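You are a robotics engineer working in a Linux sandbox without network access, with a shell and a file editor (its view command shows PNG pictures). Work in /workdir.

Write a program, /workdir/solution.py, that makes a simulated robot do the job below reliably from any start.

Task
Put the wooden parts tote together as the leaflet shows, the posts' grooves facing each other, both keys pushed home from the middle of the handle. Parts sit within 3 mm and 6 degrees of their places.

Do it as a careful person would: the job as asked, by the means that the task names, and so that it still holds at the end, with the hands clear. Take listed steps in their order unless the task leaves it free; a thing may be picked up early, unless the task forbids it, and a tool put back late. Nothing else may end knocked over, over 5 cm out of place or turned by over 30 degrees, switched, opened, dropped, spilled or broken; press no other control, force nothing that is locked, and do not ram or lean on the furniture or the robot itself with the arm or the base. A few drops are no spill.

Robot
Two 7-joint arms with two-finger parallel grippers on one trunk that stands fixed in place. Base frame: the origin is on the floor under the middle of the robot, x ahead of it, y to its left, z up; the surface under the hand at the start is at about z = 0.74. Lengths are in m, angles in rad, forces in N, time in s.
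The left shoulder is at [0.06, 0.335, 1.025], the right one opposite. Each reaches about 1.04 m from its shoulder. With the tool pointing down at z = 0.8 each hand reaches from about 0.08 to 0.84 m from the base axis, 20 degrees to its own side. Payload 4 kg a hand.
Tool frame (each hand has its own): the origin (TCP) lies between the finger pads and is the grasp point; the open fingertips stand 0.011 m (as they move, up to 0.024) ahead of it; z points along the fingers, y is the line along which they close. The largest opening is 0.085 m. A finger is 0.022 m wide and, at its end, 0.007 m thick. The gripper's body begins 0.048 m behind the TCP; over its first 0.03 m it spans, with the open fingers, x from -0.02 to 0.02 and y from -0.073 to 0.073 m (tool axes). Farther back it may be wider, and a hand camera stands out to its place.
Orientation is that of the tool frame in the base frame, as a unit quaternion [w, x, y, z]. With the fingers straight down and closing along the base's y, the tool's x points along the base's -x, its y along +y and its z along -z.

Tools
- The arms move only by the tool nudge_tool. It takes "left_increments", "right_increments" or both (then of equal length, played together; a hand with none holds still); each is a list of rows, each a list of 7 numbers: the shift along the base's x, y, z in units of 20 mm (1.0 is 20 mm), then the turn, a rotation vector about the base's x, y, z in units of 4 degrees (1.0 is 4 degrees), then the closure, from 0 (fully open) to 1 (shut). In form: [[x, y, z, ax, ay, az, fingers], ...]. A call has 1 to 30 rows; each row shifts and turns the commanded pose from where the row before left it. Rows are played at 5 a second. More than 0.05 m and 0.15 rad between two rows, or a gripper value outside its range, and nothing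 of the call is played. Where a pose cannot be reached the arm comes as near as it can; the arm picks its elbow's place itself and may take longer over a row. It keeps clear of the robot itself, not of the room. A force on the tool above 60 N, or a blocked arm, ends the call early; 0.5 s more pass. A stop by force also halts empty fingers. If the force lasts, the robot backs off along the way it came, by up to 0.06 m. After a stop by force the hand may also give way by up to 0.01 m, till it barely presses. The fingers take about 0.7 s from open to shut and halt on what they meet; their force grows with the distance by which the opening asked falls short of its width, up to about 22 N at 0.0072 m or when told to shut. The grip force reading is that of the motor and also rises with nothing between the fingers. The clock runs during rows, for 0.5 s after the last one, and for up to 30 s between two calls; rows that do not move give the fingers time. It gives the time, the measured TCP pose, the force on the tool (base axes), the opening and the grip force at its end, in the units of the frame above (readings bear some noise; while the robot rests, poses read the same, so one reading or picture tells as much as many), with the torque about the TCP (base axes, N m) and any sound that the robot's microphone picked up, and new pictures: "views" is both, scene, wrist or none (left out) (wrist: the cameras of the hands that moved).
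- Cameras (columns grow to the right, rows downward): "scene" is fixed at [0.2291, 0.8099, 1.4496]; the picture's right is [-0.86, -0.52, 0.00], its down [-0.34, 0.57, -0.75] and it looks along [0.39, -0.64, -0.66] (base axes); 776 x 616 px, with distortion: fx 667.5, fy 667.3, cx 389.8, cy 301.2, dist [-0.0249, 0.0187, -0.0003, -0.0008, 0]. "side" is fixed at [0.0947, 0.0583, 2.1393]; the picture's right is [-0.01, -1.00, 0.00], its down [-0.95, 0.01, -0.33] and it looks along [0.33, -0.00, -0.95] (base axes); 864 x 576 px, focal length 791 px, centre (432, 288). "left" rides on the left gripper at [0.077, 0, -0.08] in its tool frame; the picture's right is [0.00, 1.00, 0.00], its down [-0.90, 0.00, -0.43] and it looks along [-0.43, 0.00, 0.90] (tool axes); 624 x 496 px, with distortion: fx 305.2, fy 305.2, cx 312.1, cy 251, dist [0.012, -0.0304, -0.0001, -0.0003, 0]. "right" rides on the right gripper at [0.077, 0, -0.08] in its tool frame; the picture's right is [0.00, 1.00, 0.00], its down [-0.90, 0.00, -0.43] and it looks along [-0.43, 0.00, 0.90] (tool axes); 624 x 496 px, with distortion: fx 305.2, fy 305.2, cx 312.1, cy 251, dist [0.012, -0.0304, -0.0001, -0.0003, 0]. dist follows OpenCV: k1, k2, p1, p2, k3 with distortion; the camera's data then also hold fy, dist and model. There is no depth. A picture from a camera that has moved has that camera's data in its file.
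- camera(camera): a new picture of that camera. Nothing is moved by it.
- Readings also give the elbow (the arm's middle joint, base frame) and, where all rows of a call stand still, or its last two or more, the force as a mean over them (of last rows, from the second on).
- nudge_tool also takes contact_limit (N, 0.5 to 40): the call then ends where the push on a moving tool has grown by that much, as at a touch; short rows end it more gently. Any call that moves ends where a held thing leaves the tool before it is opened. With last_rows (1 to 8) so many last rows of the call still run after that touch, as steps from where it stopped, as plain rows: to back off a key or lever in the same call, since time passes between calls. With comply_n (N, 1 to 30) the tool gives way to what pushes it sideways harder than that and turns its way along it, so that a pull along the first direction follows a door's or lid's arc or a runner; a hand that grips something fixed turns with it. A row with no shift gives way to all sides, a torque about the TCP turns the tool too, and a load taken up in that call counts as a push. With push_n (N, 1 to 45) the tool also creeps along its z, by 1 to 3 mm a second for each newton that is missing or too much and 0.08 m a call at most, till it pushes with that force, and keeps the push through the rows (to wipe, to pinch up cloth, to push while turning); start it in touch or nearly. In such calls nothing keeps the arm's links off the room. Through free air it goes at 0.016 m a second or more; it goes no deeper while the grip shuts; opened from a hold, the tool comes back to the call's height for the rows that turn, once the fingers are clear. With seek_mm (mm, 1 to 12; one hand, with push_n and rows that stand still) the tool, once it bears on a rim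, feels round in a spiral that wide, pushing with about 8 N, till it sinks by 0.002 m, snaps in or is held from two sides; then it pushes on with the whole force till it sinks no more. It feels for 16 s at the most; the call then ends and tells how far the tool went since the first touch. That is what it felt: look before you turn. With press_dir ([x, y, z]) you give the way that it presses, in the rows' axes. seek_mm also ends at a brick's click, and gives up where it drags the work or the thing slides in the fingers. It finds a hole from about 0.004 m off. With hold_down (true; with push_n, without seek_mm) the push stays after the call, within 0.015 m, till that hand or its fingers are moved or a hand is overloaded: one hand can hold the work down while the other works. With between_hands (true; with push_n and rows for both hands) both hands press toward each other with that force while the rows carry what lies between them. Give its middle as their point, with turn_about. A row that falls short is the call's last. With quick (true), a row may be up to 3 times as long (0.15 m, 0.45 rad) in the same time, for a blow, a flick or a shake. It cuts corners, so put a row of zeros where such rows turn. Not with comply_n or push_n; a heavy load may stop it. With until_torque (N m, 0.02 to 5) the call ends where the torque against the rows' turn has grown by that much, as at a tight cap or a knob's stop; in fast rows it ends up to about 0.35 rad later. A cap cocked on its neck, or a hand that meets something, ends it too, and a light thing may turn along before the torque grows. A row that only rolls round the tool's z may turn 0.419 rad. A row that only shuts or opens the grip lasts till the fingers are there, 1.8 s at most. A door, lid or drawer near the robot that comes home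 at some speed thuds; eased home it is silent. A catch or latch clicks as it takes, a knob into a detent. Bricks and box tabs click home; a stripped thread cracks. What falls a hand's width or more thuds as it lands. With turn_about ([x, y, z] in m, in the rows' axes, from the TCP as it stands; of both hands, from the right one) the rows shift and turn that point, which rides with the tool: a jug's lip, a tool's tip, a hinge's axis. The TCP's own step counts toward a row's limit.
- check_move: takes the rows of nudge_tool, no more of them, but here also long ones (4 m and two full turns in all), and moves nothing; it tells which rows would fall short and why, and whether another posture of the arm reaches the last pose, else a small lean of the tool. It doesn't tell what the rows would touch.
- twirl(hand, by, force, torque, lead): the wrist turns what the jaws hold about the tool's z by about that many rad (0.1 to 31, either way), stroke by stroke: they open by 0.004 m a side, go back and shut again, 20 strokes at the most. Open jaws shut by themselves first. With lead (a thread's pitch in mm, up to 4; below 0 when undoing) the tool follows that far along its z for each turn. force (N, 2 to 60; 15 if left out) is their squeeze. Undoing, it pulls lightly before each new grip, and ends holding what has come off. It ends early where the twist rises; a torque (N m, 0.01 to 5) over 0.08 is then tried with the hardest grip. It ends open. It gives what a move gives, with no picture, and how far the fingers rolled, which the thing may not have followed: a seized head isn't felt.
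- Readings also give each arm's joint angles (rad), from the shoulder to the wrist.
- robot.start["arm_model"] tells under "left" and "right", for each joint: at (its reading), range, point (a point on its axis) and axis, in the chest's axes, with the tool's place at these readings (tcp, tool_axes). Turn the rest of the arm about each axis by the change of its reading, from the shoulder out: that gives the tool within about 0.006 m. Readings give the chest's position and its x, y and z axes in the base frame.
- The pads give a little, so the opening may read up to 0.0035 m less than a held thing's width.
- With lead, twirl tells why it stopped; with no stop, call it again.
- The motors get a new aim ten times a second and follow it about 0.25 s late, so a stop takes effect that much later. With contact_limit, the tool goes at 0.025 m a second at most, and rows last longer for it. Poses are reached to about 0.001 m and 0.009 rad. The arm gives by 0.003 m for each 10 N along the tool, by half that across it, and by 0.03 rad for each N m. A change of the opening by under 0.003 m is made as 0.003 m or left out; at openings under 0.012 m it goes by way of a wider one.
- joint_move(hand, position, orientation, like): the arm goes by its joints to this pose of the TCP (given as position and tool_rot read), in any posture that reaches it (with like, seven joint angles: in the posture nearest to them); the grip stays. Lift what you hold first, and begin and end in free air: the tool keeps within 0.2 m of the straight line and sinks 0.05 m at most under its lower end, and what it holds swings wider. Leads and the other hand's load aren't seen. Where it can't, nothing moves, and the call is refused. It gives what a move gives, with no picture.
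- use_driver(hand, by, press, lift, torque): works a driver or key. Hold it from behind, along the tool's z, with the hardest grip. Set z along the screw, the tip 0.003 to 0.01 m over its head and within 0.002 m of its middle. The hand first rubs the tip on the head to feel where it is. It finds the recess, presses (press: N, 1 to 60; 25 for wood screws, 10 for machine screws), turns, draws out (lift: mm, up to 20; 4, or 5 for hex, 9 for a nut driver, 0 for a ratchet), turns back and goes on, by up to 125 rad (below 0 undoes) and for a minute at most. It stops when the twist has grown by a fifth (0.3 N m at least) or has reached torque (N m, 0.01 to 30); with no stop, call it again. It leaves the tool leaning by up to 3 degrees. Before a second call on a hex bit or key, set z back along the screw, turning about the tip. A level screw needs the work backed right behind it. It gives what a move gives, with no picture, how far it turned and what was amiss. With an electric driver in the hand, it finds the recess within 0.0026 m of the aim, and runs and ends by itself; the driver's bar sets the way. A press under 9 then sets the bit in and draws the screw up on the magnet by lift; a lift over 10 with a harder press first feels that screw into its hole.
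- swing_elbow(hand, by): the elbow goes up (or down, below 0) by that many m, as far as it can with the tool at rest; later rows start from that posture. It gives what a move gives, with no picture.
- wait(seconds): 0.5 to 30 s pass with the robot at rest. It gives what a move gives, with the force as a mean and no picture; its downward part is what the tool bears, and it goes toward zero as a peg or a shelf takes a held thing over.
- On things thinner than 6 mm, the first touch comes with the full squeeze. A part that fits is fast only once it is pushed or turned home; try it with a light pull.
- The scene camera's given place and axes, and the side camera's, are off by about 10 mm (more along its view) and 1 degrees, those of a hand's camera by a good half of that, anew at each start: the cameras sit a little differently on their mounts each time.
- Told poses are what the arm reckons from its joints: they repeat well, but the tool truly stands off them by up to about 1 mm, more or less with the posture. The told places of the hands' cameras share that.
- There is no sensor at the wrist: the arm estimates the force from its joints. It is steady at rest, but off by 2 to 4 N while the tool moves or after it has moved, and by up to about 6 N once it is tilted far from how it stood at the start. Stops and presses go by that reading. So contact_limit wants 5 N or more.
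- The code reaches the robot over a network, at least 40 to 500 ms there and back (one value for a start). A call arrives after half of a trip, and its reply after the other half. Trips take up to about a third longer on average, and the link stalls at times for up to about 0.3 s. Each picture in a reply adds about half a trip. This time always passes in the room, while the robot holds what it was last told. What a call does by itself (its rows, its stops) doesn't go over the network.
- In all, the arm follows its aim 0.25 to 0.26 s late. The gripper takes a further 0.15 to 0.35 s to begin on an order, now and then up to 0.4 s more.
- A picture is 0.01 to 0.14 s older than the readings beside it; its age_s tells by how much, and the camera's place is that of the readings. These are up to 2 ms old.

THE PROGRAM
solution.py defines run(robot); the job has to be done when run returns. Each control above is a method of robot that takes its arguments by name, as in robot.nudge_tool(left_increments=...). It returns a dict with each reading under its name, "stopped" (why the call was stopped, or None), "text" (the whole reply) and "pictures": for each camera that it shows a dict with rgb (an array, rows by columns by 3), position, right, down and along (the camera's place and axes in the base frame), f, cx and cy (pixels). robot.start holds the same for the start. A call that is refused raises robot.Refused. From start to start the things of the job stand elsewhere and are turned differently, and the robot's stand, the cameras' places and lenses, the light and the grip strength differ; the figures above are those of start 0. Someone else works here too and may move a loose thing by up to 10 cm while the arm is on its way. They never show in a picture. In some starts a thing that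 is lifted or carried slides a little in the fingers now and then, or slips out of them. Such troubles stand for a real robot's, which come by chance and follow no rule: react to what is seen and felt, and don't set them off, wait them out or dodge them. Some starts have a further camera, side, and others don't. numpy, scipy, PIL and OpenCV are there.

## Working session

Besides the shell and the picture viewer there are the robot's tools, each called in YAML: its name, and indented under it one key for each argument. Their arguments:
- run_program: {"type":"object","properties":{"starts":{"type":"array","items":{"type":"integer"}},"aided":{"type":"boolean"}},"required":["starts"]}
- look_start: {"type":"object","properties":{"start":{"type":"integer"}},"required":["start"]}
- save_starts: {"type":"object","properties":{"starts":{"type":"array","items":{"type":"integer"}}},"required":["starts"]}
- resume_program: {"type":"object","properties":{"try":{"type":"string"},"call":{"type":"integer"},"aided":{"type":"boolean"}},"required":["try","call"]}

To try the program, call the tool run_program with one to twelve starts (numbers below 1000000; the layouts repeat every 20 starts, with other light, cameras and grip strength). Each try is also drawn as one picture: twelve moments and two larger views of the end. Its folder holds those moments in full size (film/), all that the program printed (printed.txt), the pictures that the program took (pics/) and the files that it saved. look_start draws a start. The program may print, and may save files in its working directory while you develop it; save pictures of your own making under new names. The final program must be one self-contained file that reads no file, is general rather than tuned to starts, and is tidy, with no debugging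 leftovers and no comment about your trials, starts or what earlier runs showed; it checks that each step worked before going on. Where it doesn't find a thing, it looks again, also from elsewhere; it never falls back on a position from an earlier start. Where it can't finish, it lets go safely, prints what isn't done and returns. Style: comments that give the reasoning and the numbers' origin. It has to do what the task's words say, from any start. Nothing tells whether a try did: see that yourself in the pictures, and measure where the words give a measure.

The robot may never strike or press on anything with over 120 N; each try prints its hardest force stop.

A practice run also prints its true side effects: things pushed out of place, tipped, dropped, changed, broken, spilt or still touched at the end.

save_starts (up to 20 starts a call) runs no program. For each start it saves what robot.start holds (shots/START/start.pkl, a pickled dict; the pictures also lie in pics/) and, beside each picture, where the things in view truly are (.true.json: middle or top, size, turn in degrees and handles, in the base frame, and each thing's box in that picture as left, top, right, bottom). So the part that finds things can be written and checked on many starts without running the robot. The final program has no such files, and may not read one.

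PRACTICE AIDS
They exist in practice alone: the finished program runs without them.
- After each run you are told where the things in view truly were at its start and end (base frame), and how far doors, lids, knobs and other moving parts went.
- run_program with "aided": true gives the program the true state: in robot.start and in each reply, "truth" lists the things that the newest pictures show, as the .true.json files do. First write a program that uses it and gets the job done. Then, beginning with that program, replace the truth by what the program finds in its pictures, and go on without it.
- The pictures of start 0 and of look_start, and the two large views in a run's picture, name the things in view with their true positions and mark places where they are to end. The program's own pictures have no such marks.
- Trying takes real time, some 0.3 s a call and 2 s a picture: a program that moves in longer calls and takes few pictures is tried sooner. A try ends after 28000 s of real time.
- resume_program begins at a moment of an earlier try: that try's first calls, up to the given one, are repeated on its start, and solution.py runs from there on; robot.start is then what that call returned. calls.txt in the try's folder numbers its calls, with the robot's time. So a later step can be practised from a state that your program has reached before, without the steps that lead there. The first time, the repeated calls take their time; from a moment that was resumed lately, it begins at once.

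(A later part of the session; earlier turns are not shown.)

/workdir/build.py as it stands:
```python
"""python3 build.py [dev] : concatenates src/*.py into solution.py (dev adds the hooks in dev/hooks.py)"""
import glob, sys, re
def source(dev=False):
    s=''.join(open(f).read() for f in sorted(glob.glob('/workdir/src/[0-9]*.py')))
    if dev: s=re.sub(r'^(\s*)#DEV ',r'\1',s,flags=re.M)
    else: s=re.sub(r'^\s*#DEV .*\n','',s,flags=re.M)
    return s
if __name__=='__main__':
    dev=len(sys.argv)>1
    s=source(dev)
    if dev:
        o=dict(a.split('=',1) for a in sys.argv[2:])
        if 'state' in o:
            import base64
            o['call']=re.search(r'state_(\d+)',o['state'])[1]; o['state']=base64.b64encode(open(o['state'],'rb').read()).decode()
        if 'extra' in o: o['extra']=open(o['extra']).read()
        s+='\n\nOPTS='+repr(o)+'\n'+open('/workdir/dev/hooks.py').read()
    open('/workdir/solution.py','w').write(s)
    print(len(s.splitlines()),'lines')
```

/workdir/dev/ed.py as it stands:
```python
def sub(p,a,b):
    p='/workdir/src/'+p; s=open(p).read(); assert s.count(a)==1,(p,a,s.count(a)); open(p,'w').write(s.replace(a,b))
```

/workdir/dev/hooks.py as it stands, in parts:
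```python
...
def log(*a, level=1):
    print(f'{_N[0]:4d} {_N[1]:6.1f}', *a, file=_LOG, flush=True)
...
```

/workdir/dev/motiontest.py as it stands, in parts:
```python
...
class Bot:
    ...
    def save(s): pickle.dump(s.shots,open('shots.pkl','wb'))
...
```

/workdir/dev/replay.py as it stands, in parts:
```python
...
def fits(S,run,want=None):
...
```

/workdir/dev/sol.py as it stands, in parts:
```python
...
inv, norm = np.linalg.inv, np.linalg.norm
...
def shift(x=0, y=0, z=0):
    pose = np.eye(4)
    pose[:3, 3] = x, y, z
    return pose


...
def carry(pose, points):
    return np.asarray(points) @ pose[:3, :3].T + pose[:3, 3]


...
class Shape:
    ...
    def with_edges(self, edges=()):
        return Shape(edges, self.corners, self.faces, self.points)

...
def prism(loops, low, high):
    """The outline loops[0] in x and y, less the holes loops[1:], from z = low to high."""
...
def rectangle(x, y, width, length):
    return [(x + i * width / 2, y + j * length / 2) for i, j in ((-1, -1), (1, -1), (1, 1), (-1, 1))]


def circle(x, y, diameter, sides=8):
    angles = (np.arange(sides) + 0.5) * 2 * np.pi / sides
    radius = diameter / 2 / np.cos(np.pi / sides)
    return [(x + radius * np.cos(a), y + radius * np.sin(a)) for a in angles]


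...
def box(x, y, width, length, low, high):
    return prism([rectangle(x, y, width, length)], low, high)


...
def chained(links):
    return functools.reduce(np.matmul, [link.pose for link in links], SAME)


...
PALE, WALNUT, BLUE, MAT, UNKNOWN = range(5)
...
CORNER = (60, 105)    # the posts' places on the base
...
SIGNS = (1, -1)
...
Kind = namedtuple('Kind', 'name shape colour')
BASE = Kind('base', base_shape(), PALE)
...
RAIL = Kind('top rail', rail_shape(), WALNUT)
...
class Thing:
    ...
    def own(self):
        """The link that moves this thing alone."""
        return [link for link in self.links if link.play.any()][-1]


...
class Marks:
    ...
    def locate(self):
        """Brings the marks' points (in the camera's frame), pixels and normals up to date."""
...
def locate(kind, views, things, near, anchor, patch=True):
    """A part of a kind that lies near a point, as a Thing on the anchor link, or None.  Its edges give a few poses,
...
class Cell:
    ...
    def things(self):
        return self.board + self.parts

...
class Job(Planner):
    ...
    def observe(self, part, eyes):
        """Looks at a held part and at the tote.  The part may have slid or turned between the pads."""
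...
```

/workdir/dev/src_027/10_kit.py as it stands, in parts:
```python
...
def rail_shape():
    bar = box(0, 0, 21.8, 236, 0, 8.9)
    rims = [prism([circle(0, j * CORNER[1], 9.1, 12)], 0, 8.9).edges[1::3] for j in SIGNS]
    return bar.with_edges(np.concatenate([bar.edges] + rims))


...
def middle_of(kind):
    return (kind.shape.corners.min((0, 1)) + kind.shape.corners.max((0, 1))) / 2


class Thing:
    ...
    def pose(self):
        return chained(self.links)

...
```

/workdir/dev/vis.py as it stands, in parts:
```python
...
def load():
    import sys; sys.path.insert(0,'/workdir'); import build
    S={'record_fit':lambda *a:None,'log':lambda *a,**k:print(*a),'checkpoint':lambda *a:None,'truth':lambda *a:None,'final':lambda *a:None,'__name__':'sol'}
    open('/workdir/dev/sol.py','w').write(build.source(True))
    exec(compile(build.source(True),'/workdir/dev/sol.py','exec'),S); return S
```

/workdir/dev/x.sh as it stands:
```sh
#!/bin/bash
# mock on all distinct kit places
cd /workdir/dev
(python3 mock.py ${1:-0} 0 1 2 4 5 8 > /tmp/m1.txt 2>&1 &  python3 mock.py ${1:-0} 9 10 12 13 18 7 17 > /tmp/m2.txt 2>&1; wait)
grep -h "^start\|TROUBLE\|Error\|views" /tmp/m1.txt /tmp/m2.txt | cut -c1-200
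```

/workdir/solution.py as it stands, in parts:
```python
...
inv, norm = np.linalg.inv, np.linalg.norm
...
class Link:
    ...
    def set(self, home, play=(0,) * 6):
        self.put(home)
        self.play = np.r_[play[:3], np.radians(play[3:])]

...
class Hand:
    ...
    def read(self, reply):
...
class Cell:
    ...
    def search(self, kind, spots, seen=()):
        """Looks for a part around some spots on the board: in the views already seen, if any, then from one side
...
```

```bash
cd /workdir/dev && cat > r5.py <<'EOF'
"""does observe() undo a lengthwise error of a held rail?"""
import vis,replay,numpy as np,sys,types,pickle,re,time
S=vis.load(); S['log']=lambda *a,**k:None; globals().update({k:v for k,v in S.items() if k[:2]!='__'})
np.set_printoptions(suppress=True,legacy='1.25',linewidth=200)
OLD=RAIL
outline=rectangle(0,0,21.8,236); holes=[circle(0,j*CORNER[1],9.1,12) for j in SIGNS]
NEW=Kind('top rail',prism([outline]+holes,0,8.9).with_edges(np.concatenate([prism([outline],0,8.9).edges,prism(holes,0,8.9).edges[1::3]])),WALNUT)
for run in sys.argv[1:]:
    on=False; calls=[]
    for l in open(f'/workdir/runs/{run}/log.txt'):
        if ' PLAN ' in l: on='top rail' in l
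        if on and ' observe ' in l: calls.append(int(l.split()[0])); on=False
    for call in calls:
        row=[]
        for kind in(OLD,NEW):
            S['RAIL']=kind; errs=[]
            for d in(0,3,-3,6,-6):
                n,(views,things,reaches,only)=next(o for o in replay.fits(S,run,lambda k:k==call) if o[1][2]==(4,3,2,1.5))
                rail=[t for t in things if t.kind is kind and len(t.links)==3 and not t.seat][0]
                true=rail.pose; w=true[:3,1]@chained(rail.links[:2])[:3,:3]
                rail.own.home=rail.own.home@shift(*d*w)
                job=types.SimpleNamespace(things=things,look=lambda *e:views,base=[t for t in things if t.kind is BASE][0])
                try: Job.observe(job,rail,[]); errs.append(round(float((inv(true)@rail.pose)[1,3]),1))
                except Trouble: errs.append('T')
            row.append(errs)
        print(run[-8:],call,len(views),*row,flush=True)
EOF
(timeout 560 python3 r5.py 027_start111 027_start119 027_start84 027_start85 027_start86 027_start87 > /tmp/b1.txt 2>&1 & timeout 560 python3 r5.py 027_start88 027_start89 027_start90 027_start91 027_start94 027_start96 > /tmp/b2.txt 2>&1; wait); cat /tmp/b1.txt /tmp/b2.txt
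```

```text
start111 643 2 [-1.0, -1.1, -1.1, -1.1, -1.1] [-1.0, -1.0, -1.0, -1.0, -1.0]
start111 688 2 [-0.5, -0.6, -0.9, -0.5, -0.6] [-0.5, -0.7, -0.7, -0.6, -0.6]
start119 659 2 [0.4, 0.4, 0.4, 0.4, 0.4] [0.2, 0.2, 0.2, 0.2, 0.2]
start119 695 1 [9.1, 2.9, 7.1, 5.6, 4.3] [8.6, 3.2, 6.7, 4.7, 4.2]
_start84 884 2 [0.1, 0.2, 0.1, 2.4, -3.9] [0.1, 0.2, 0.1, 0.1, -3.2]
_start84 922 2 [-0.4, -0.5, -0.7, -0.4, -5.0] [-0.4, -0.5, -0.7, 4.9, -4.8]
_start85 682 2 [-0.4, -0.5, -0.4, -0.5, -0.5] [-0.5, -0.5, -0.5, -0.5, -0.5]
_start85 718 2 [0.2, 0.9, -0.6, 0.0, 0.1] [0.2, 0.3, 0.2, 0.0, 0.1]
_start86 941 2 [1.0, 1.0, 1.0, 1.0, -2.4] [0.9, 0.9, 0.9, 0.9, 0.9]
_start86 975 2 [0.5, 0.5, -3.0, 0.5, -5.6] [0.5, 0.5, -3.0, 0.5, -6.2]
_start87 643 2 [0.1, 0.3, -2.7, 0.2, -4.7] [0.1, 0.1, 0.1, 0.1, -4.3]
_start87 679 2 [-0.1, 0.1, -0.2, 3.9, -0.2] [-0.0, 0.0, -0.5, -0.0, -0.5]
_start88 635 2 [-0.8, -0.6, -0.8, 5.3, -0.8] [-0.8, -0.8, -0.8, 7.9, -0.8]
_start88 700 2 [-0.2, 0.3, -0.2, 4.9, -0.2] [-0.1, -0.1, -0.1, 1.8, -0.1]
_start89 707 2 [0.4, 0.4, 0.3, 0.3, 0.3] [0.4, 0.4, 0.3, 0.3, 0.3]
_start89 760 2 [-0.4, 2.4, -0.4, -0.5, -5.1] [-0.4, -0.5, -0.5, -0.5, -0.5]
_start90 790 2 [-0.1, -0.1, -0.2, 3.4, -0.2] [-0.1, -0.1, -0.1, -0.1, -0.1]
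_start90 835 2 [-0.0, -0.2, -0.3, -0.2, -0.2] [-0.1, -0.1, -0.1, -0.1, -0.1]
_start91 711 2 [0.8, 0.9, 0.8, 0.9, 'T'] [0.9, 0.9, 0.8, 0.9, 0.9]
_start91 820 2 [0.3, 0.5, 0.2, 0.4, 0.4] [0.1, 0.5, 0.6, 0.5, 0.5]
_start94 683 2 [0.5, 0.7, 0.1, 0.6, -3.0] [0.5, 0.6, 0.1, 0.5, 0.4]
_start94 734 2 [0.4, 0.4, 0.3, 0.4, 0.4] [0.3, 0.3, 0.3, 0.3, 0.4]
_start96 707 2 [0.1, 0.5, 0.2, 0.2, -8.7] [0.1, 0.2, 0.2, 0.2, -0.0]
_start96 770 2 [-0.2, 0.3, -0.2, 4.1, 8.3] [-0.1, -0.1, -0.1, 4.3, -0.1]
```

```bash
cd /workdir/dev && python3 - <<'EOF'
from ed import sub
sub('10_kit.py','''    bar = box(0, 0, 21.8, 236, 0, 8.9)
    rims = [prism([circle(0, j * CORNER[1], 9.1, 12)], 0, 8.9).edges[1::3] for j in SIGNS]
    return bar.with_edges(np.concatenate([bar.edges] + rims))
''','''    """The holes' upper rims tell more about its place along its length than its small ends do."""
    outline, holes = rectangle(0, 0, 21.8, 236), [circle(0, j * CORNER[1], 9.1, 12) for j in SIGNS]
    edges = np.concatenate([prism([outline], 0, 8.9).edges, prism(holes, 0, 8.9).edges[1::3]])
    return prism([outline] + holes, 0, 8.9).with_edges(edges)
''')
EOF
grep -h "FOUND top rail" ../runs/0[12]*/log.txt | wc -l; grep "FOUND top rail" ../runs/01[5-9]*/log.txt ../runs/02*/log.txt | cut -c9-150
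cat > r6.py <<'EOF'
import vis,replay,numpy as np,sys,glob,os
S=vis.load(); S['log']=lambda *a,**k:None; globals().update({k:v for k,v in S.items() if k[:2]!='__'})
np.set_printoptions(suppress=True,legacy='1.25',linewidth=200)
for f in sorted(glob.glob('/workdir/runs/01[7-9]*/log.txt')+glob.glob('/workdir/runs/02*/log.txt')):
    run=f.split('/')[-2]
    for l in open(f):
        if 'FOUND top rail' in l and os.path.exists(f'/workdir/runs/{run}/fits.pkl') and os.path.isdir(f'/workdir/runs/{run}/pics'):
            call=int(l.split()[0])
            try:
                views,things,(kind,near),_=[o for n,o in replay.fits(S,run,lambda k:k==call) if o[3]=='locate'][-1]
                part=locate(kind,views,things,near,things[0].links[0])
                print(run,l.split('rail')[1].strip(),'| now',part and (carry(part.own.pose,middle_of(kind)).round(1),part.pose[2,:3].round(2)),flush=True)
            except Exception as e: print(run,'skip',repr(e)[:60])
EOF
timeout 400 python3 r6.py
```

```text
15
015_start41/log.txt: 908 1363.8 FOUND top rail [-77.4 252.7  10.2] up [-0.02  0.05  1.  ] heading -108
015_start44/log.txt: 807 1339.0 FOUND top rail [-138.6  284.5   12.3] up [-0.01  0.    1.  ] heading 91
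015_start52/log.txt: 740 1078.2 FOUND top rail [-79.1 285.   12.4] up [0.02 0.   1.  ] heading -90
015_start52/log.txt: 864 1270.0 FOUND top rail [-111.2  180.7   11. ] up [ 0.01 -0.06  1.  ] heading -91
015_start52/log.txt:1770 2723.6 FOUND top rail [163.3 -52.5   4.1] up [0.68 0.07 0.73] heading -90
015_start53/log.txt: 774 1430.2 FOUND top rail [120.9  34.9   3.7] up [-0.01 -0.    1.  ] heading -98
015_start58/log.txt: 827 1205.9 FOUND top rail [-113.    22.8    4.7] up [-0.11  0.    0.99] heading -89
015_start58/log.txt:2200 3299.2 FOUND top rail [75.2 86.1 32.7] up [0.01 0.07 1.  ] heading -92
017_start59/log.txt:1256 2260.6 FOUND top rail [-135.1  245.5    8.2] up [ 0.4  -0.    0.92] heading 24
018_start31/log.txt: 329  609.3 FOUND top rail [-137.1  490.5   -8.6] up [-0.02  0.01  1.  ] heading 174
018_start31/log.txt: 390  737.7 FOUND top rail [-183.4  490.    -8.6] up [ 0.02 -0.01  1.  ] heading -5
019_start69/log.txt: 761 1205.4 FOUND top rail [-140.2  285.    12.1] up [ 0.01 -0.    1.  ] heading -90
021_start72/log.txt: 725 1046.3 FOUND top rail [-84.  284.8  12.6] up [-0.01  0.    1.  ] heading -92
027_start91/log.txt: 787 1167.8 FOUND top rail [-138.9  283.8   12. ] up [-0.01  0.    1.  ] heading -91
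017_start59 [-135.1  245.5    8.2] up [ 0.4  -0.    0.92] heading 24 | now (array([-134.5,  245.3,    8.3]), array([ 0.42, -0.  ,  0.91]))
018_start31 [-137.1  490.5   -8.6] up [-0.02  0.01  1.  ] heading 174 | now (array([-137.1,  490.4,   -8.6]), array([ 0.02, -0.01,  1.  ]))
018_start31 [-183.4  490.    -8.6] up [ 0.02 -0.01  1.  ] heading -5 | now (array([-183.4,  490. ,   -8.6]), array([-0.02,  0.01,  1.  ]))
019_start69 [-140.2  285.    12.1] up [ 0.01 -0.    1.  ] heading -90 | now (array([-140.2,  285. ,   12.1]), array([ 0.01, -0.  ,  1.  ]))
021_start72 [-84.  284.8  12.6] up [-0.01  0.    1.  ] heading -92 | now (array([-84. , 285. ,  12.6]), array([ 0.01, -0.  ,  1.  ]))
027_start91 [-138.9  283.8   12. ] up [-0.01  0.    1.  ] heading -91 | now (array([-138.9,  283.8,   12. ]), array([ 0.01, -0.  ,  1.  ]))
```

```bash
cd /workdir/dev && timeout 575 ./x.sh
```

```text
start 0 [615. 120.] ok calls 1013 rows 3607 pics 220 cpu 48
start 1 [615.  20.] ok calls 750 rows 3401 pics 219 cpu 46
start 2 [565. -30.] ok calls 762 rows 3526 pics 219 cpu 46
start 4 [465. -30.] ok calls 739 rows 3462 pics 219 cpu 46
start 5 [565.  20.] ok calls 830 rows 3662 pics 220 cpu 51
start 8 [665.  20.] ok calls 794 rows 3635 pics 220 cpu 48
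start 9 [515.  20.] ok calls 761 rows 3499 pics 219 cpu 46
start 10 [615. -30.] ok calls 765 rows 3506 pics 219 cpu 45
start 12 [565.  70.] ok calls 828 rows 3610 pics 220 cpu 50
start 13 [465.  20.] ok calls 856 rows 3850 pics 220 cpu 53
start 18 [515.  70.] ok calls 776 rows 3427 pics 219 cpu 45
start 7 [465. -30.] ok calls 750 rows 3500 pics 219 cpu 46
start 17 [465.  20.] ok calls 840 rows 3866 pics 219 cpu 38
```

```bash
cd /workdir && grep -n -B4 "TROUBLE the short divider is not" runs/027_start84/log.txt | grep -v "play\|raised" | cut -c1-170; grep "FOUND\|PLAN short" runs/027_start84/log.txt | cut -c1-170; python3 build.py; md5sum solution.py; cp solution.py dev/clean_028.py; rm -rf dev/src_028; cp -r src dev/src_028
python3 - <<'EOF'
import ast,re,builtins
s=open('/workdir/solution.py').read(); t=ast.parse(s)
names=[n.name for n in ast.walk(t) if isinstance(n,(ast.FunctionDef,ast.ClassDef))]+[x.id for n in t.body if isinstance(n,ast.Assign) for g in n.targets for x in ast.walk(g) if isinstance(x,ast.Name)]
print('used once:',[n for n in set(names) if len(re.findall(r'\b'+n+r'\b',s))<2])
print('longest line',max(map(len,s.splitlines())))
print([l for l in s.splitlines() if re.search(r'DEV|\blog\(|open\(|truth|pickle|start \d|trial run|TODO',l) and 'np.log(' not in l])
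g={}; exec(compile(s,'solution.py','exec'),g); print('loads', 'run' in g)
EOF
diff dev/clean_022.py solution.py | grep -c '^[<>]'
```

```text
839- 622  875.5   pick look [-0.69 -0.62 -0.01] [ 0.   -0.42 -0.13] arm [-0.01 -0.05 -0.16]
840- 622  875.5    borne out 32 67 across 4 19
841: 622  875.5 TROUBLE the short divider is not where it was
--
975- 725 1024.8   pick look [-0.87 -0.3  -0.01] [ 0.01 -0.47 -0.21] arm [0.34 0.12 0.08]
976- 725 1024.8    borne out 37 63 across 4 21
977: 725 1024.8 TROUBLE the short divider is not where it was
 402  553.8 FOUND end panel [  48.9 -331.9   43.3] up [ 0.64  0.77 -0.04] heading -176
 616  863.8 PLAN short divider [ 0. 51.] right from [  35. -345.] tool z [ 0.    0.21 -0.98] y [-1.  0.  0.] at [  0. -38.  67.] area 130
 656  917.5 FOUND short divider [  32.1 -344.8   29.8] up [-0.13  0.    0.99] heading -90
 674  949.2 PLAN short divider [ 0. 51.] right from [ -30. -205.] tool z [ 0.    0.21 -0.98] y [-1.  0.  0.] at [  0. -38.  67.] area 130
 717 1012.0 PLAN short divider [  0. -51.] right from [  35. -205.] tool z [ 0.    0.21 -0.98] y [-1.  0.  0.] at [  0. -38.  67.] area 130
 776 1097.6 FOUND short divider [  32.1 -205.1   30.1] up [-0.13  0.    0.99] heading -90
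 776 1097.6 PLAN short divider [  0. -51.] right from [  36. -345.] tool z [ 0.   -0.21 -0.98] y [1. 0. 0.] at [ 0. 38. 67.] area 130
 812 1158.9 PLAN short divider [0. 0.] right from [  36. -205.] tool z [ 0.    0.26 -0.96] y [-1.  0. -0.] at [-0. 35. 60.] area 528
1023 1429.0 FOUND key [ -35.7 -378.1    7.7] up [0.01 0.01 1.  ] heading 29
1111 1565.6 FOUND key [ -28.9 -315.     7.6] up [-0.   -0.01  1.  ] heading 0
2505 lines
c16f4e1f3e9001fd570cd30f810aae49  solution.py
used once: []
longest line 139
[]
loads True
91
```

run_program:
  starts: [92,93,95,97,98,99,100,101,102,103,127,128]

```text
start 92: the program ran to its end; ended at 1368 s after 1007 calls; force stops 0; side effects: none; picture: runs/028_start92/film.png
truly, at the start (base frame, m): grooved post middle [0.435, -0.12, 0.807], turned -90.0 degrees; grooved post middle [0.435, -0.18, 0.807], turned 0.0 degrees; grooved post middle [0.435, -0.24, 0.807], turned -90.0 degrees; grooved post middle [0.435, -0.3, 0.807], turned -180.0 degrees; long divider middle [0.665, 0.355, 0.787], turned -90.0 degrees; tall end panel middle [0.665, -0.135, 0.839], turned -90.0 degrees; side panel middle [0.61, 0.355, 0.793], turned -90.0 degrees; top rail middle [0.485, 0.355, 0.766], turned -90.0 degrees; handle key middle [0.536, -0.245, 0.762], turned 0.0 degrees; tall end panel middle [0.665, -0.275, 0.839], turned -90.0 degrees; side panel middle [0.555, 0.355, 0.793], turned -90.0 degrees; top rail middle [0.425, 0.355, 0.766], turned -90.0 degrees; handle key middle [0.536, -0.305, 0.762], turned 0.0 degrees; short divider middle [0.6, -0.135, 0.784], turned -90.0 degrees; short divider middle [0.6, -0.275, 0.784], turned -90.0 degrees; short divider middle [0.535, -0.135, 0.784], turned -90.0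 degrees
truly, at the end (base frame, m): grooved post middle [0.625, 0.176, 0.811], turned -180.0 degrees; grooved post middle [0.506, -0.035, 0.811], turned 0.0 degrees; grooved post middle [0.505, 0.175, 0.811], turned -90.0 degrees; grooved post middle [0.626, -0.035, 0.811], turned 90.0 degrees; long divider middle [0.566, 0.07, 0.799], turned -90.0 degrees; tall end panel middle [0.566, -0.035, 0.857], turned 180.0 degrees; side panel middle [0.506, 0.07, 0.811], turned 90.0 degrees; top rail middle [0.626, 0.07, 0.857], turned -90.0 degrees; handle key middle [0.566, -0.037, 0.931], turned -90.0 degrees; tall end panel middle [0.565, 0.176, 0.857], turned -180.0 degrees; side panel middle [0.626, 0.07, 0.811], turned -90.0 degrees; top rail middle [0.506, 0.07, 0.856], turned 90.0 degrees; handle key middle [0.565, 0.178, 0.931], turned 90.0 degrees; short divider middle [0.566, 0.07, 0.802], turned 0.0 degrees; short divider middle [0.566, 0.019, 0.802], turned 0.0 degrees; short divider middle [0.566, 0.122, 0.802], turned -180.0 degrees
The tote is complete.

start 93: the program ran to its end; ended at 1468 s after 1054 calls; force stops 0; side effects: none; picture: runs/028_start93/film.png
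truly, at the start (base frame, m): grooved post middle [0.335, -0.17, 0.807], turned -90.0 degrees; grooved post middle [0.335, -0.23, 0.807], turned 0.0 degrees; grooved post middle [0.335, -0.29, 0.807], turned -90.0 degrees; grooved post middle [0.335, -0.35, 0.807], turned -180.0 degrees; long divider middle [0.565, 0.305, 0.787], turned -90.0 degrees; tall end panel middle [0.565, -0.185, 0.839], turned -90.0 degrees; side panel middle [0.51, 0.305, 0.793], turned -90.0 degrees; top rail middle [0.385, 0.305, 0.766], turned -90.0 degrees; handle key middle [0.415, -0.284, 0.762], turned 161.0 degrees; tall end panel middle [0.565, -0.325, 0.839], turned -90.0 degrees; side panel middle [0.455, 0.305, 0.793], turned -90.0 degrees; top rail middle [0.325, 0.305, 0.766], turned -90.0 degrees; handle key middle [0.377, -0.416, 0.748], turned -41.0 degrees; short divider middle [0.5, -0.185, 0.784], turned -90.0 degrees; short divider middle [0.5, -0.325, 0.784], turned -90.0 degrees; short divider middle [0.435, -0.185, 0.784], turned -90.0 degrees
truly, at the end (base frame, m): grooved post middle [0.525, 0.125, 0.811], turned -180.0 degrees; grooved post middle [0.525, -0.085, 0.811], turned 90.0 degrees; grooved post middle [0.405, 0.125, 0.811], turned -90.0 degrees; grooved post middle [0.406, -0.085, 0.811], turned 0.0 degrees; long divider middle [0.465, 0.02, 0.799], turned 90.0 degrees; tall end panel middle [0.465, -0.085, 0.857], turned -180.0 degrees; side panel middle [0.406, 0.02, 0.811], turned 90.0 degrees; top rail middle [0.525, 0.02, 0.856], turned -90.0 degrees; handle key middle [0.465, -0.088, 0.931], turned -90.0 degrees; tall end panel middle [0.466, 0.125, 0.857], turned 180.0 degrees; side panel middle [0.526, 0.02, 0.811], turned 90.0 degrees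; top rail middle [0.406, 0.02, 0.856], turned -90.0 degrees; handle key middle [0.466, 0.128, 0.931], turned 90.0 degrees; short divider middle [0.466, -0.031, 0.802], turned 0.0 degrees; short divider middle [0.466, 0.071, 0.802], turned 0.0 degrees; short divider middle [0.466, 0.02, 0.802], turned 0.0 degrees
Setback: the top rail slipped out of the fingers.
The tote is complete.

start 95: the program ran to its end; ended at 1431 s after 1015 calls; force stops 0; side effects: none; picture: runs/028_start95/film.png
truly, at the start (base frame, m): grooved post middle [0.535, -0.17, 0.807], turned -90.0 degrees; grooved post middle [0.535, -0.23, 0.807], turned 0.0 degrees; grooved post middle [0.535, -0.29, 0.807], turned -90.0 degrees; grooved post middle [0.535, -0.35, 0.807], turned -180.0 degrees; long divider middle [0.765, 0.305, 0.787], turned -90.0 degrees; tall end panel middle [0.765, -0.185, 0.839], turned -90.0 degrees; side panel middle [0.71, 0.305, 0.793], turned -90.0 degrees; top rail middle [0.585, 0.305, 0.766], turned -90.0 degrees; handle key middle [0.645, -0.32, 0.762], turned -92.0 degrees; tall end panel middle [0.765, -0.325, 0.839], turned -90.0 degrees; side panel middle [0.655, 0.305, 0.793], turned -90.0 degrees; top rail middle [0.525, 0.305, 0.766], turned -90.0 degrees; handle key middle [0.567, -0.437, 0.748], turned 33.0 degrees; short divider middle [0.7, -0.185, 0.784], turned -90.0 degrees; short divider middle [0.7, -0.325, 0.784], turned -90.0 degrees; short divider middle [0.635, -0.185, 0.784], turned -90.0 degrees
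truly, at the end (base frame, m): grooved post middle [0.605, -0.085, 0.812], turned 0.0 degrees; grooved post middle [0.605, 0.126, 0.811], turned -90.0 degrees; grooved post middle [0.725, 0.126, 0.811], turned -180.0 degrees; grooved post middle [0.725, -0.085, 0.811], turned 90.0 degrees; long divider middle [0.665, 0.02, 0.799], turned -90.0 degrees; tall end panel middle [0.664, 0.126, 0.857], turned -180.0 degrees; side panel middle [0.605, 0.02, 0.811], turned -90.0 degrees; top rail middle [0.605, 0.02, 0.857], turned 90.0 degrees; handle key middle [0.665, -0.088, 0.931], turned -90.0 degrees; tall end panel middle [0.665, -0.085, 0.857], turned 0.0 degrees; side panel middle [0.725, 0.02, 0.811], turned -90.0 degrees; top rail middle [0.725, 0.021, 0.856], turned -90.0 degrees; handle key middle [0.665, 0.129, 0.931], turned 90.0 degrees; short divider middle [0.665, 0.021, 0.802], turned 180.0 degrees; short divider middle [0.665, -0.03, 0.802], turned 0.0 degrees; short divider middle [0.666, 0.072, 0.802], turned -180.0 degrees
The tote is complete.

start 97: the program ran to its end; ended at 1688 s after 1056 calls; force stops 0; side effects: none; picture: runs/028_start97/film.png
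truly, at the start (base frame, m): grooved post middle [0.335, -0.17, 0.807], turned -90.0 degrees; grooved post middle [0.335, -0.23, 0.807], turned 0.0 degrees; grooved post middle [0.335, -0.29, 0.807], turned -90.0 degrees; grooved post middle [0.335, -0.35, 0.807], turned -180.0 degrees; long divider middle [0.565, 0.305, 0.787], turned -90.0 degrees; tall end panel middle [0.565, -0.185, 0.839], turned -90.0 degrees; side panel middle [0.51, 0.305, 0.793], turned -90.0 degrees; top rail middle [0.385, 0.305, 0.766], turned -90.0 degrees; handle key middle [0.436, -0.295, 0.762], turned 0.0 degrees; tall end panel middle [0.565, -0.325, 0.839], turned -90.0 degrees; side panel middle [0.455, 0.305, 0.793], turned -90.0 degrees; top rail middle [0.325, 0.305, 0.766], turned -90.0 degrees; handle key middle [0.355, -0.41, 0.748], turned 171.0 degrees; short divider middle [0.5, -0.185, 0.784], turned -90.0 degrees; short divider middle [0.5, -0.325, 0.784], turned -90.0 degrees; short divider middle [0.435, -0.185, 0.784], turned -90.0 degrees
truly, at the end (base frame, m): grooved post middle [0.406, 0.125, 0.811], turned -90.0 degrees; grooved post middle [0.526, 0.125, 0.811], turned -180.0 degrees; grooved post middle [0.406, -0.085, 0.811], turned 0.0 degrees; grooved post middle [0.526, -0.085, 0.811], turned 90.0 degrees; long divider middle [0.466, 0.02, 0.799], turned 90.0 degrees; tall end panel middle [0.466, -0.085, 0.857], turned -180.0 degrees; side panel middle [0.406, 0.02, 0.811], turned 90.0 degrees; top rail middle [0.525, 0.021, 0.857], turned -90.0 degrees; handle key middle [0.466, 0.128, 0.931], turned 90.0 degrees; tall end panel middle [0.466, 0.125, 0.857], turned 180.0 degrees; side panel middle [0.526, 0.02, 0.811], turned 90.0 degrees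; top rail middle [0.406, 0.02, 0.856], turned -90.0 degrees; handle key middle [0.466, -0.088, 0.931], turned -90.0 degrees; short divider middle [0.466, -0.031, 0.802], turned 0.0 degrees; short divider middle [0.466, 0.071, 0.802], turned 0.0 degrees; short divider middle [0.466, 0.02, 0.802], turned 0.0 degrees
The tote is complete.

start 98: the program ran to its end; ended at 1510 s after 1051 calls; force stops 0; side effects: none; picture: runs/028_start98/film.png
truly, at the start (base frame, m): grooved post middle [0.385, -0.12, 0.807], turned -90.0 degrees; grooved post middle [0.385, -0.18, 0.807], turned 0.0 degrees; grooved post middle [0.385, -0.24, 0.807], turned -90.0 degrees; grooved post middle [0.385, -0.3, 0.807], turned -180.0 degrees; long divider middle [0.615, 0.355, 0.787], turned -90.0 degrees; tall end panel middle [0.615, -0.135, 0.839], turned -90.0 degrees; side panel middle [0.56, 0.355, 0.793], turned -90.0 degrees; top rail middle [0.435, 0.355, 0.766], turned -90.0 degrees; handle key middle [0.464, -0.234, 0.762], turned 178.0 degrees; tall end panel middle [0.615, -0.275, 0.839], turned -90.0 degrees; side panel middle [0.505, 0.355, 0.793], turned -90.0 degrees; top rail middle [0.375, 0.355, 0.766], turned -90.0 degrees; handle key middle [0.486, -0.305, 0.762], turned 0.0 degrees; short divider middle [0.55, -0.135, 0.784], turned -90.0 degrees; short divider middle [0.55, -0.275, 0.784], turned -90.0 degrees; short divider middle [0.485, -0.135, 0.784], turned -90.0 degrees
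truly, at the end (base frame, m): grooved post middle [0.455, 0.175, 0.811], turned -90.0 degrees; grooved post middle [0.456, -0.035, 0.811], turned 0.0 degrees; grooved post middle [0.575, 0.176, 0.811], turned -180.0 degrees; grooved post middle [0.576, -0.035, 0.811], turned 90.0 degrees; long divider middle [0.516, 0.07, 0.799], turned 90.0 degrees; tall end panel middle [0.516, -0.035, 0.857], turned 180.0 degrees; side panel middle [0.456, 0.07, 0.811], turned 90.0 degrees; top rail middle [0.576, 0.07, 0.856], turned -90.0 degrees; handle key middle [0.516, -0.038, 0.931], turned -90.0 degrees; tall end panel middle [0.516, 0.176, 0.857], turned -180.0 degrees; side panel middle [0.576, 0.07, 0.811], turned -90.0 degrees; top rail middle [0.456, 0.07, 0.856], turned 90.0 degrees; handle key middle [0.516, 0.179, 0.931], turned 90.0 degrees; short divider middle [0.516, 0.07, 0.802], turned 0.0 degrees; short divider middle [0.516, 0.122, 0.802], turned 0.0 degrees; short divider middle [0.516, 0.02, 0.802], turned -180.0 degrees
Setback: the side panel was not seen to stay in its place.
The tote is complete.

start 99: the program ran to its end; ended at 1808 s after 1128 calls; force stops 0; side effects: none; picture: runs/028_start99/film.png
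truly, at the start (base frame, m): grooved post middle [0.385, -0.12, 0.807], turned -90.0 degrees; grooved post middle [0.385, -0.18, 0.807], turned 0.0 degrees; grooved post middle [0.385, -0.24, 0.807], turned -90.0 degrees; grooved post middle [0.385, -0.3, 0.807], turned -180.0 degrees; long divider middle [0.615, 0.355, 0.787], turned -90.0 degrees; tall end panel middle [0.615, -0.135, 0.839], turned -90.0 degrees; side panel middle [0.56, 0.355, 0.793], turned -90.0 degrees; top rail middle [0.435, 0.355, 0.766], turned -90.0 degrees; handle key middle [0.341, -0.234, 0.762], turned 145.0 degrees; tall end panel middle [0.615, -0.275, 0.839], turned -90.0 degrees; side panel middle [0.505, 0.355, 0.793], turned -90.0 degrees; top rail middle [0.375, 0.355, 0.766], turned -90.0 degrees; handle key middle [0.395, -0.347, 0.753], turned 28.0 degrees; short divider middle [0.55, -0.135, 0.784], turned -90.0 degrees; short divider middle [0.55, -0.275, 0.784], turned -90.0 degrees; short divider middle [0.485, -0.135, 0.784], turned -90.0 degrees
truly, at the end (base frame, m): grooved post middle [0.455, 0.176, 0.811], turned -90.0 degrees; grooved post middle [0.455, -0.035, 0.811], turned 0.0 degrees; grooved post middle [0.576, 0.176, 0.811], turned -180.0 degrees; grooved post middle [0.575, -0.035, 0.811], turned 90.0 degrees; long divider middle [0.515, 0.07, 0.799], turned 90.0 degrees; tall end panel middle [0.515, -0.035, 0.857], turned 180.0 degrees; side panel middle [0.456, 0.07, 0.811], turned 90.0 degrees; top rail middle [0.576, 0.07, 0.857], turned -90.0 degrees; handle key middle [0.515, -0.038, 0.931], turned -90.0 degrees; tall end panel middle [0.516, 0.175, 0.857], turned 180.0 degrees; side panel middle [0.575, 0.07, 0.811], turned -90.0 degrees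; top rail middle [0.455, 0.07, 0.856], turned 90.0 degrees; handle key middle [0.516, 0.178, 0.931], turned 90.0 degrees; short divider middle [0.515, 0.071, 0.802], turned 0.0 degrees; short divider middle [0.516, 0.122, 0.802], turned 0.0 degrees; short divider middle [0.516, 0.019, 0.802], turned -180.0 degrees
Setback: the post slipped out of the fingers.
The tote is complete.

start 100: the program ran to its end; ended at 1857 s after 1177 calls; force stops 0; side effects: none; picture: runs/028_start100/film.png
truly, at the start (base frame, m): grooved post middle [0.485, -0.07, 0.807], turned -90.0 degrees; grooved post middle [0.485, -0.13, 0.807], turned 0.0 degrees; grooved post middle [0.485, -0.19, 0.807], turned -90.0 degrees; grooved post middle [0.485, -0.25, 0.807], turned -180.0 degrees; long divider middle [0.715, 0.405, 0.787], turned -90.0 degrees; tall end panel middle [0.715, -0.085, 0.839], turned -90.0 degrees; side panel middle [0.66, 0.405, 0.793], turned -90.0 degrees; top rail middle [0.535, 0.405, 0.766], turned -90.0 degrees; handle key middle [0.587, -0.231, 0.762], turned 36.0 degrees; tall end panel middle [0.715, -0.225, 0.839], turned -90.0 degrees; side panel middle [0.605, 0.405, 0.793], turned -90.0 degrees; top rail middle [0.475, 0.405, 0.766], turned -90.0 degrees; handle key middle [0.493, -0.319, 0.748], turned 36.0 degrees; short divider middle [0.65, -0.085, 0.784], turned -90.0 degrees; short divider middle [0.65, -0.225, 0.784], turned -90.0 degrees; short divider middle [0.585, -0.085, 0.784], turned -90.0 degrees
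truly, at the end (base frame, m): grooved post middle [0.675, 0.225, 0.811], turned -180.0 degrees; grooved post middle [0.676, 0.015, 0.811], turned 90.0 degrees; grooved post middle [0.555, 0.015, 0.811], turned 0.0 degrees; grooved post middle [0.555, 0.225, 0.811], turned -90.0 degrees; long divider middle [0.616, 0.12, 0.799], turned -90.0 degrees; tall end panel middle [0.615, 0.226, 0.857], turned 180.0 degrees; side panel middle [0.556, 0.12, 0.811], turned -90.0 degrees; top rail middle [0.556, 0.12, 0.856], turned -90.0 degrees; handle key middle [0.616, 0.013, 0.931], turned -90.0 degrees; tall end panel middle [0.616, 0.015, 0.857], turned -180.0 degrees; side panel middle [0.676, 0.12, 0.811], turned 90.0 degrees; top rail middle [0.676, 0.12, 0.856], turned -90.0 degrees; handle key middle [0.615, 0.228, 0.93], turned 90.0 degrees; short divider middle [0.616, 0.121, 0.802], turned -179.0 degrees; short divider middle [0.616, 0.07, 0.802], turned 1.0 degrees; short divider middle [0.616, 0.171, 0.802], turned -180.0 degrees
The tote is complete.

start 101: the program ran to its end; ended at 1961 s after 1165 calls; force stops 0; side effects: none; picture: runs/028_start101/film.png
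truly, at the start (base frame, m): grooved post middle [0.485, -0.17, 0.807], turned -90.0 degrees; grooved post middle [0.485, -0.23, 0.807], turned 0.0 degrees; grooved post middle [0.485, -0.29, 0.807], turned -90.0 degrees; grooved post middle [0.485, -0.35, 0.807], turned -180.0 degrees; long divider middle [0.715, 0.305, 0.787], turned -90.0 degrees; tall end panel middle [0.715, -0.185, 0.839], turned -90.0 degrees; side panel middle [0.66, 0.305, 0.793], turned -90.0 degrees; top rail middle [0.535, 0.305, 0.766], turned -90.0 degrees; handle key middle [0.54, -0.251, 0.762], turned -70.0 degrees; tall end panel middle [0.715, -0.325, 0.839], turned -90.0 degrees; side panel middle [0.605, 0.305, 0.793], turned -90.0 degrees; top rail middle [0.475, 0.305, 0.766], turned -90.0 degrees; handle key middle [0.586, -0.355, 0.762], turned 0.0 degrees; short divider middle [0.65, -0.185, 0.784], turned -90.0 degrees; short divider middle [0.65, -0.325, 0.784], turned -90.0 degrees; short divider middle [0.585, -0.185, 0.784], turned -90.0 degrees
truly, at the end (base frame, m): grooved post middle [0.555, -0.085, 0.811], turned 0.0 degrees; grooved post middle [0.555, 0.125, 0.811], turned -90.0 degrees; grooved post middle [0.675, 0.125, 0.811], turned -180.0 degrees; grooved post middle [0.675, -0.085, 0.811], turned 90.0 degrees; long divider middle [0.615, 0.02, 0.799], turned -90.0 degrees; tall end panel middle [0.615, 0.125, 0.857], turned -180.0 degrees; side panel middle [0.555, 0.02, 0.811], turned 90.0 degrees; top rail middle [0.555, 0.02, 0.856], turned 90.0 degrees; handle key middle [0.615, 0.127, 0.931], turned 90.0 degrees; tall end panel middle [0.615, -0.085, 0.857], turned -180.0 degrees; side panel middle [0.676, 0.02, 0.811], turned -90.0 degrees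; top rail middle [0.676, 0.02, 0.856], turned 90.0 degrees; handle key middle [0.615, -0.088, 0.931], turned -90.0 degrees; short divider middle [0.616, 0.02, 0.802], turned -180.0 degrees; short divider middle [0.616, -0.031, 0.802], turned 0.0 degrees; short divider middle [0.615, 0.071, 0.802], turned -180.0 degrees
Setback: the post slipped out of the fingers.
Setback: the short divider slipped out of the fingers.
The tote is complete.

start 102: the program ran to its end; ended at 1626 s after 1127 calls; force stops 0; side effects: none; picture: runs/028_start102/film.png
truly, at the start (base frame, m): grooved post middle [0.435, -0.22, 0.807], turned -90.0 degrees; grooved post middle [0.435, -0.28, 0.807], turned 0.0 degrees; grooved post middle [0.435, -0.34, 0.807], turned -90.0 degrees; grooved post middle [0.435, -0.4, 0.807], turned -180.0 degrees; long divider middle [0.665, 0.255, 0.787], turned -90.0 degrees; tall end panel middle [0.665, -0.235, 0.839], turned -90.0 degrees; side panel middle [0.61, 0.255, 0.793], turned -90.0 degrees; top rail middle [0.485, 0.255, 0.766], turned -90.0 degrees; handle key middle [0.517, -0.332, 0.762], turned 137.0 degrees; tall end panel middle [0.665, -0.375, 0.839], turned -90.0 degrees; side panel middle [0.555, 0.255, 0.793], turned -90.0 degrees; top rail middle [0.425, 0.255, 0.766], turned -90.0 degrees; handle key middle [0.485, -0.469, 0.748], turned 42.0 degrees; short divider middle [0.6, -0.235, 0.784], turned -90.0 degrees; short divider middle [0.6, -0.375, 0.784], turned -90.0 degrees; short divider middle [0.535, -0.235, 0.784], turned -90.0 degrees
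truly, at the end (base frame, m): grooved post middle [0.506, -0.135, 0.811], turned 0.0 degrees; grooved post middle [0.505, 0.075, 0.811], turned -90.0 degrees; grooved post middle [0.625, 0.075, 0.811], turned 180.0 degrees; grooved post middle [0.626, -0.135, 0.811], turned 90.0 degrees; long divider middle [0.565, -0.03, 0.799], turned 90.0 degrees; tall end panel middle [0.566, -0.135, 0.857], turned 180.0 degrees; side panel middle [0.505, -0.03, 0.811], turned 90.0 degrees; top rail middle [0.625, -0.029, 0.856], turned 90.0 degrees; handle key middle [0.566, -0.137, 0.931], turned -90.0 degrees; tall end panel middle [0.566, 0.076, 0.857], turned -180.0 degrees; side panel middle [0.626, -0.03, 0.811], turned 90.0 degrees; top rail middle [0.506, -0.03, 0.856], turned 90.0 degrees; handle key middle [0.566, 0.078, 0.931], turned 90.0 degrees; short divider middle [0.565, -0.029, 0.802], turned 0.0 degrees; short divider middle [0.565, -0.08, 0.802], turned 180.0 degrees; short divider middle [0.565, 0.022, 0.802], turned 180.0 degrees
Setback: the short divider would not go in.
Setback: the top rail slipped out of the fingers.
The tote is complete.

start 103: the program ran to its end; ended at 1665 s after 1017 calls; force stops 0; side effects: none; picture: runs/028_start103/film.png
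truly, at the start (base frame, m): grooved post middle [0.485, -0.17, 0.807], turned -90.0 degrees; grooved post middle [0.485, -0.23, 0.807], turned 0.0 degrees; grooved post middle [0.485, -0.29, 0.807], turned -90.0 degrees; grooved post middle [0.485, -0.35, 0.807], turned -180.0 degrees; long divider middle [0.715, 0.305, 0.787], turned -90.0 degrees; tall end panel middle [0.715, -0.185, 0.839], turned -90.0 degrees; side panel middle [0.66, 0.305, 0.793], turned -90.0 degrees; top rail middle [0.535, 0.305, 0.766], turned -90.0 degrees; handle key middle [0.569, -0.312, 0.762], turned -177.0 degrees; tall end panel middle [0.715, -0.325, 0.839], turned -90.0 degrees; side panel middle [0.605, 0.305, 0.793], turned -90.0 degrees; top rail middle [0.475, 0.305, 0.766], turned -90.0 degrees; handle key middle [0.448, -0.41, 0.748], turned 45.0 degrees; short divider middle [0.65, -0.185, 0.784], turned -90.0 degrees; short divider middle [0.65, -0.325, 0.784], turned -90.0 degrees; short divider middle [0.585, -0.185, 0.784], turned -90.0 degrees
truly, at the end (base frame, m): grooved post middle [0.555, -0.085, 0.811], turned 0.0 degrees; grooved post middle [0.555, 0.125, 0.811], turned -90.0 degrees; grooved post middle [0.675, 0.125, 0.811], turned -180.0 degrees; grooved post middle [0.675, -0.085, 0.811], turned 90.0 degrees; long divider middle [0.615, 0.02, 0.799], turned -90.0 degrees; tall end panel middle [0.616, 0.125, 0.857], turned -180.0 degrees; side panel middle [0.555, 0.02, 0.811], turned 90.0 degrees; top rail middle [0.556, 0.02, 0.856], turned 90.0 degrees; handle key middle [0.615, -0.089, 0.931], turned -90.0 degrees; tall end panel middle [0.615, -0.085, 0.857], turned 180.0 degrees; side panel middle [0.675, 0.02, 0.811], turned -90.0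 degrees; top rail middle [0.676, 0.02, 0.856], turned 90.0 degrees; handle key middle [0.616, 0.128, 0.931], turned 90.0 degrees; short divider middle [0.616, 0.02, 0.802], turned 0.0 degrees; short divider middle [0.615, -0.031, 0.802], turned 0.0 degrees; short divider middle [0.616, 0.071, 0.802], turned -180.0 degrees
The tote is complete.

start 127: the program ran to its end; ended at 1826 s after 1112 calls; force stops 0; side effects: none; picture: runs/028_start127/film.png
truly, at the start (base frame, m): grooved post middle [0.335, -0.22, 0.807], turned -90.0 degrees; grooved post middle [0.335, -0.28, 0.807], turned 0.0 degrees; grooved post middle [0.335, -0.34, 0.807], turned -90.0 degrees; grooved post middle [0.335, -0.4, 0.807], turned 180.0 degrees; long divider middle [0.565, 0.255, 0.787], turned -90.0 degrees; tall end panel middle [0.565, -0.235, 0.839], turned -90.0 degrees; side panel middle [0.51, 0.255, 0.793], turned -90.0 degrees; top rail middle [0.385, 0.255, 0.766], turned -90.0 degrees; handle key middle [0.436, -0.345, 0.762], turned 0.0 degrees; tall end panel middle [0.565, -0.375, 0.839], turned -90.0 degrees; side panel middle [0.455, 0.255, 0.793], turned -90.0 degrees; top rail middle [0.325, 0.255, 0.766], turned -90.0 degrees; handle key middle [0.352, -0.491, 0.748], turned 23.0 degrees; short divider middle [0.5, -0.235, 0.784], turned -90.0 degrees; short divider middle [0.5, -0.375, 0.784], turned -90.0 degrees; short divider middle [0.435, -0.235, 0.784], turned -90.0 degrees
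truly, at the end (base frame, m): grooved post middle [0.525, 0.075, 0.811], turned -180.0 degrees; grooved post middle [0.405, -0.135, 0.811], turned 0.0 degrees; grooved post middle [0.405, 0.075, 0.811], turned -90.0 degrees; grooved post middle [0.525, -0.135, 0.811], turned 90.0 degrees; long divider middle [0.465, -0.03, 0.799], turned 90.0 degrees; tall end panel middle [0.466, -0.135, 0.857], turned -180.0 degrees; side panel middle [0.405, -0.03, 0.811], turned 90.0 degrees; top rail middle [0.526, -0.03, 0.856], turned 90.0 degrees; handle key middle [0.466, -0.138, 0.931], turned -90.0 degrees; tall end panel middle [0.466, 0.075, 0.857], turned -180.0 degrees; side panel middle [0.525, -0.03, 0.811], turned 90.0 degrees; top rail middle [0.406, -0.03, 0.856], turned -90.0 degrees; handle key middle [0.466, 0.078, 0.931], turned 90.0 degrees; short divider middle [0.465, -0.08, 0.802], turned 0.0 degrees; short divider middle [0.465, 0.021, 0.802], turned 180.0 degrees; short divider middle [0.465, -0.03, 0.802], turned 0.0 degrees
Setback: the short divider would not go in.
The tote is complete.

start 128: the program ran to its end; ended at 1740 s after 1127 calls; force stops 0; side effects: none; picture: runs/028_start128/film.png
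truly, at the start (base frame, m): grooved post middle [0.535, -0.17, 0.807], turned -90.0 degrees; grooved post middle [0.535, -0.23, 0.807], turned 0.0 degrees; grooved post middle [0.535, -0.29, 0.807], turned -90.0 degrees; grooved post middle [0.535, -0.35, 0.807], turned 180.0 degrees; long divider middle [0.765, 0.305, 0.787], turned -90.0 degrees; tall end panel middle [0.765, -0.185, 0.839], turned -90.0 degrees; side panel middle [0.71, 0.305, 0.793], turned -90.0 degrees; top rail middle [0.585, 0.305, 0.766], turned -90.0 degrees; handle key middle [0.636, -0.295, 0.762], turned 0.0 degrees; tall end panel middle [0.765, -0.325, 0.839], turned -90.0 degrees; side panel middle [0.655, 0.305, 0.793], turned -90.0 degrees; top rail middle [0.525, 0.305, 0.766], turned -90.0 degrees; handle key middle [0.494, -0.4, 0.757], turned 139.0 degrees; short divider middle [0.7, -0.185, 0.784], turned -90.0 degrees; short divider middle [0.7, -0.325, 0.784], turned -90.0 degrees; short divider middle [0.635, -0.185, 0.784], turned -90.0 degrees
truly, at the end (base frame, m): grooved post middle [0.605, -0.085, 0.811], turned 0.0 degrees; grooved post middle [0.605, 0.125, 0.812], turned -90.0 degrees; grooved post middle [0.725, 0.125, 0.811], turned -180.0 degrees; grooved post middle [0.725, -0.085, 0.811], turned 90.0 degrees; long divider middle [0.665, 0.02, 0.799], turned -90.0 degrees; tall end panel middle [0.665, 0.125, 0.857], turned 180.0 degrees; side panel middle [0.605, 0.02, 0.811], turned -90.0 degrees; top rail middle [0.606, 0.02, 0.857], turned 90.0 degrees; handle key middle [0.665, 0.128, 0.931], turned 90.0 degrees; tall end panel middle [0.665, -0.086, 0.857], turned 0.0 degrees; side panel middle [0.726, 0.02, 0.811], turned -90.0 degrees; top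 rail middle [0.725, 0.02, 0.857], turned -90.0 degrees; handle key middle [0.665, -0.088, 0.931], turned -90.0 degrees; short divider middle [0.666, 0.02, 0.802], turned 180.0 degrees; short divider middle [0.666, -0.031, 0.802], turned 0.0 degrees; short divider middle [0.666, 0.071, 0.802], turned 180.0 degrees
The tote is complete.
```

```bash
cd /workdir; md5sum solution.py dev/clean_028.py runs/028_start*/solution.py | awk '{print $1}' | sort | uniq -c; cat runs/028_start*/printed.txt | sort | uniq -c; ls runs/028_start92/film | tail -4
python3 - <<'EOF'
import glob,json,numpy as np,cv2,os
from PIL import Image
kit={92:(565,70),93:(465,20),95:(665,20),97:(465,20),98:(515,70),99:(515,70),100:(615,120),101:(615,20),102:(565,-30),103:(615,20),127:(465,-30),128:(665,20)}
tiles=[]
for s,(x,y) in kit.items():
    run=f'runs/028_start{s}'
    # of the last look round the finished tote, the view that sees the handle most from the side
    js=sorted(glob.glob(run+'/pics/*.json'),key=lambda f:int(os.path.basename(f).split('_')[0]))[-4:]
    best=None
    for f in js:
        j=json.load(open(f)); d=np.array([x,y,885])/1000-np.array(j['position'])
        c=np.array([d@j['right'],d@j['down'],d@j['along']]); side=abs(d[0])/np.linalg.norm(d)
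        if best is None or side>best[0]: best=(side,f,j,c)
    _,f,j,c=best; u,v=c[:2]/c[2]*j['f']+(j['cx'],j['cy'])
    up=np.array([j['right'][2],j['down'][2]]); ang=np.degrees(np.arctan2(up[0],-up[1]))
    M=cv2.getRotationMatrix2D((u,v),ang,c[2]*1000/j['f']*0.98); M[:,2]+=(165-u,140-v)
    t=cv2.warpAffine(np.array(Image.open(f[:-5]+'.png').convert('RGB')),M,(330,290),flags=cv2.INTER_CUBIC)
    cv2.putText(t,str(s),(5,20),0,0.7,(255,255,0),2); tiles.append(t)
Image.fromarray(np.vstack([np.hstack(tiles[i:i+4]) for i in (0,4,8)])).save('v/ends_028.png')
EOF
```

```text
     14 c16f4e1f3e9001fd570cd30f810aae49
      2 Setback: the post slipped out of the fingers.
      1 Setback: the short divider slipped out of the fingers.
      2 Setback: the short divider would not go in.
      1 Setback: the side panel was not seen to stay in its place.
      2 Setback: the top rail slipped out of the fingers.
     12 The tote is complete.
08_803s.png
09_990s.png
10_1157s.png
11_1368s.png
```

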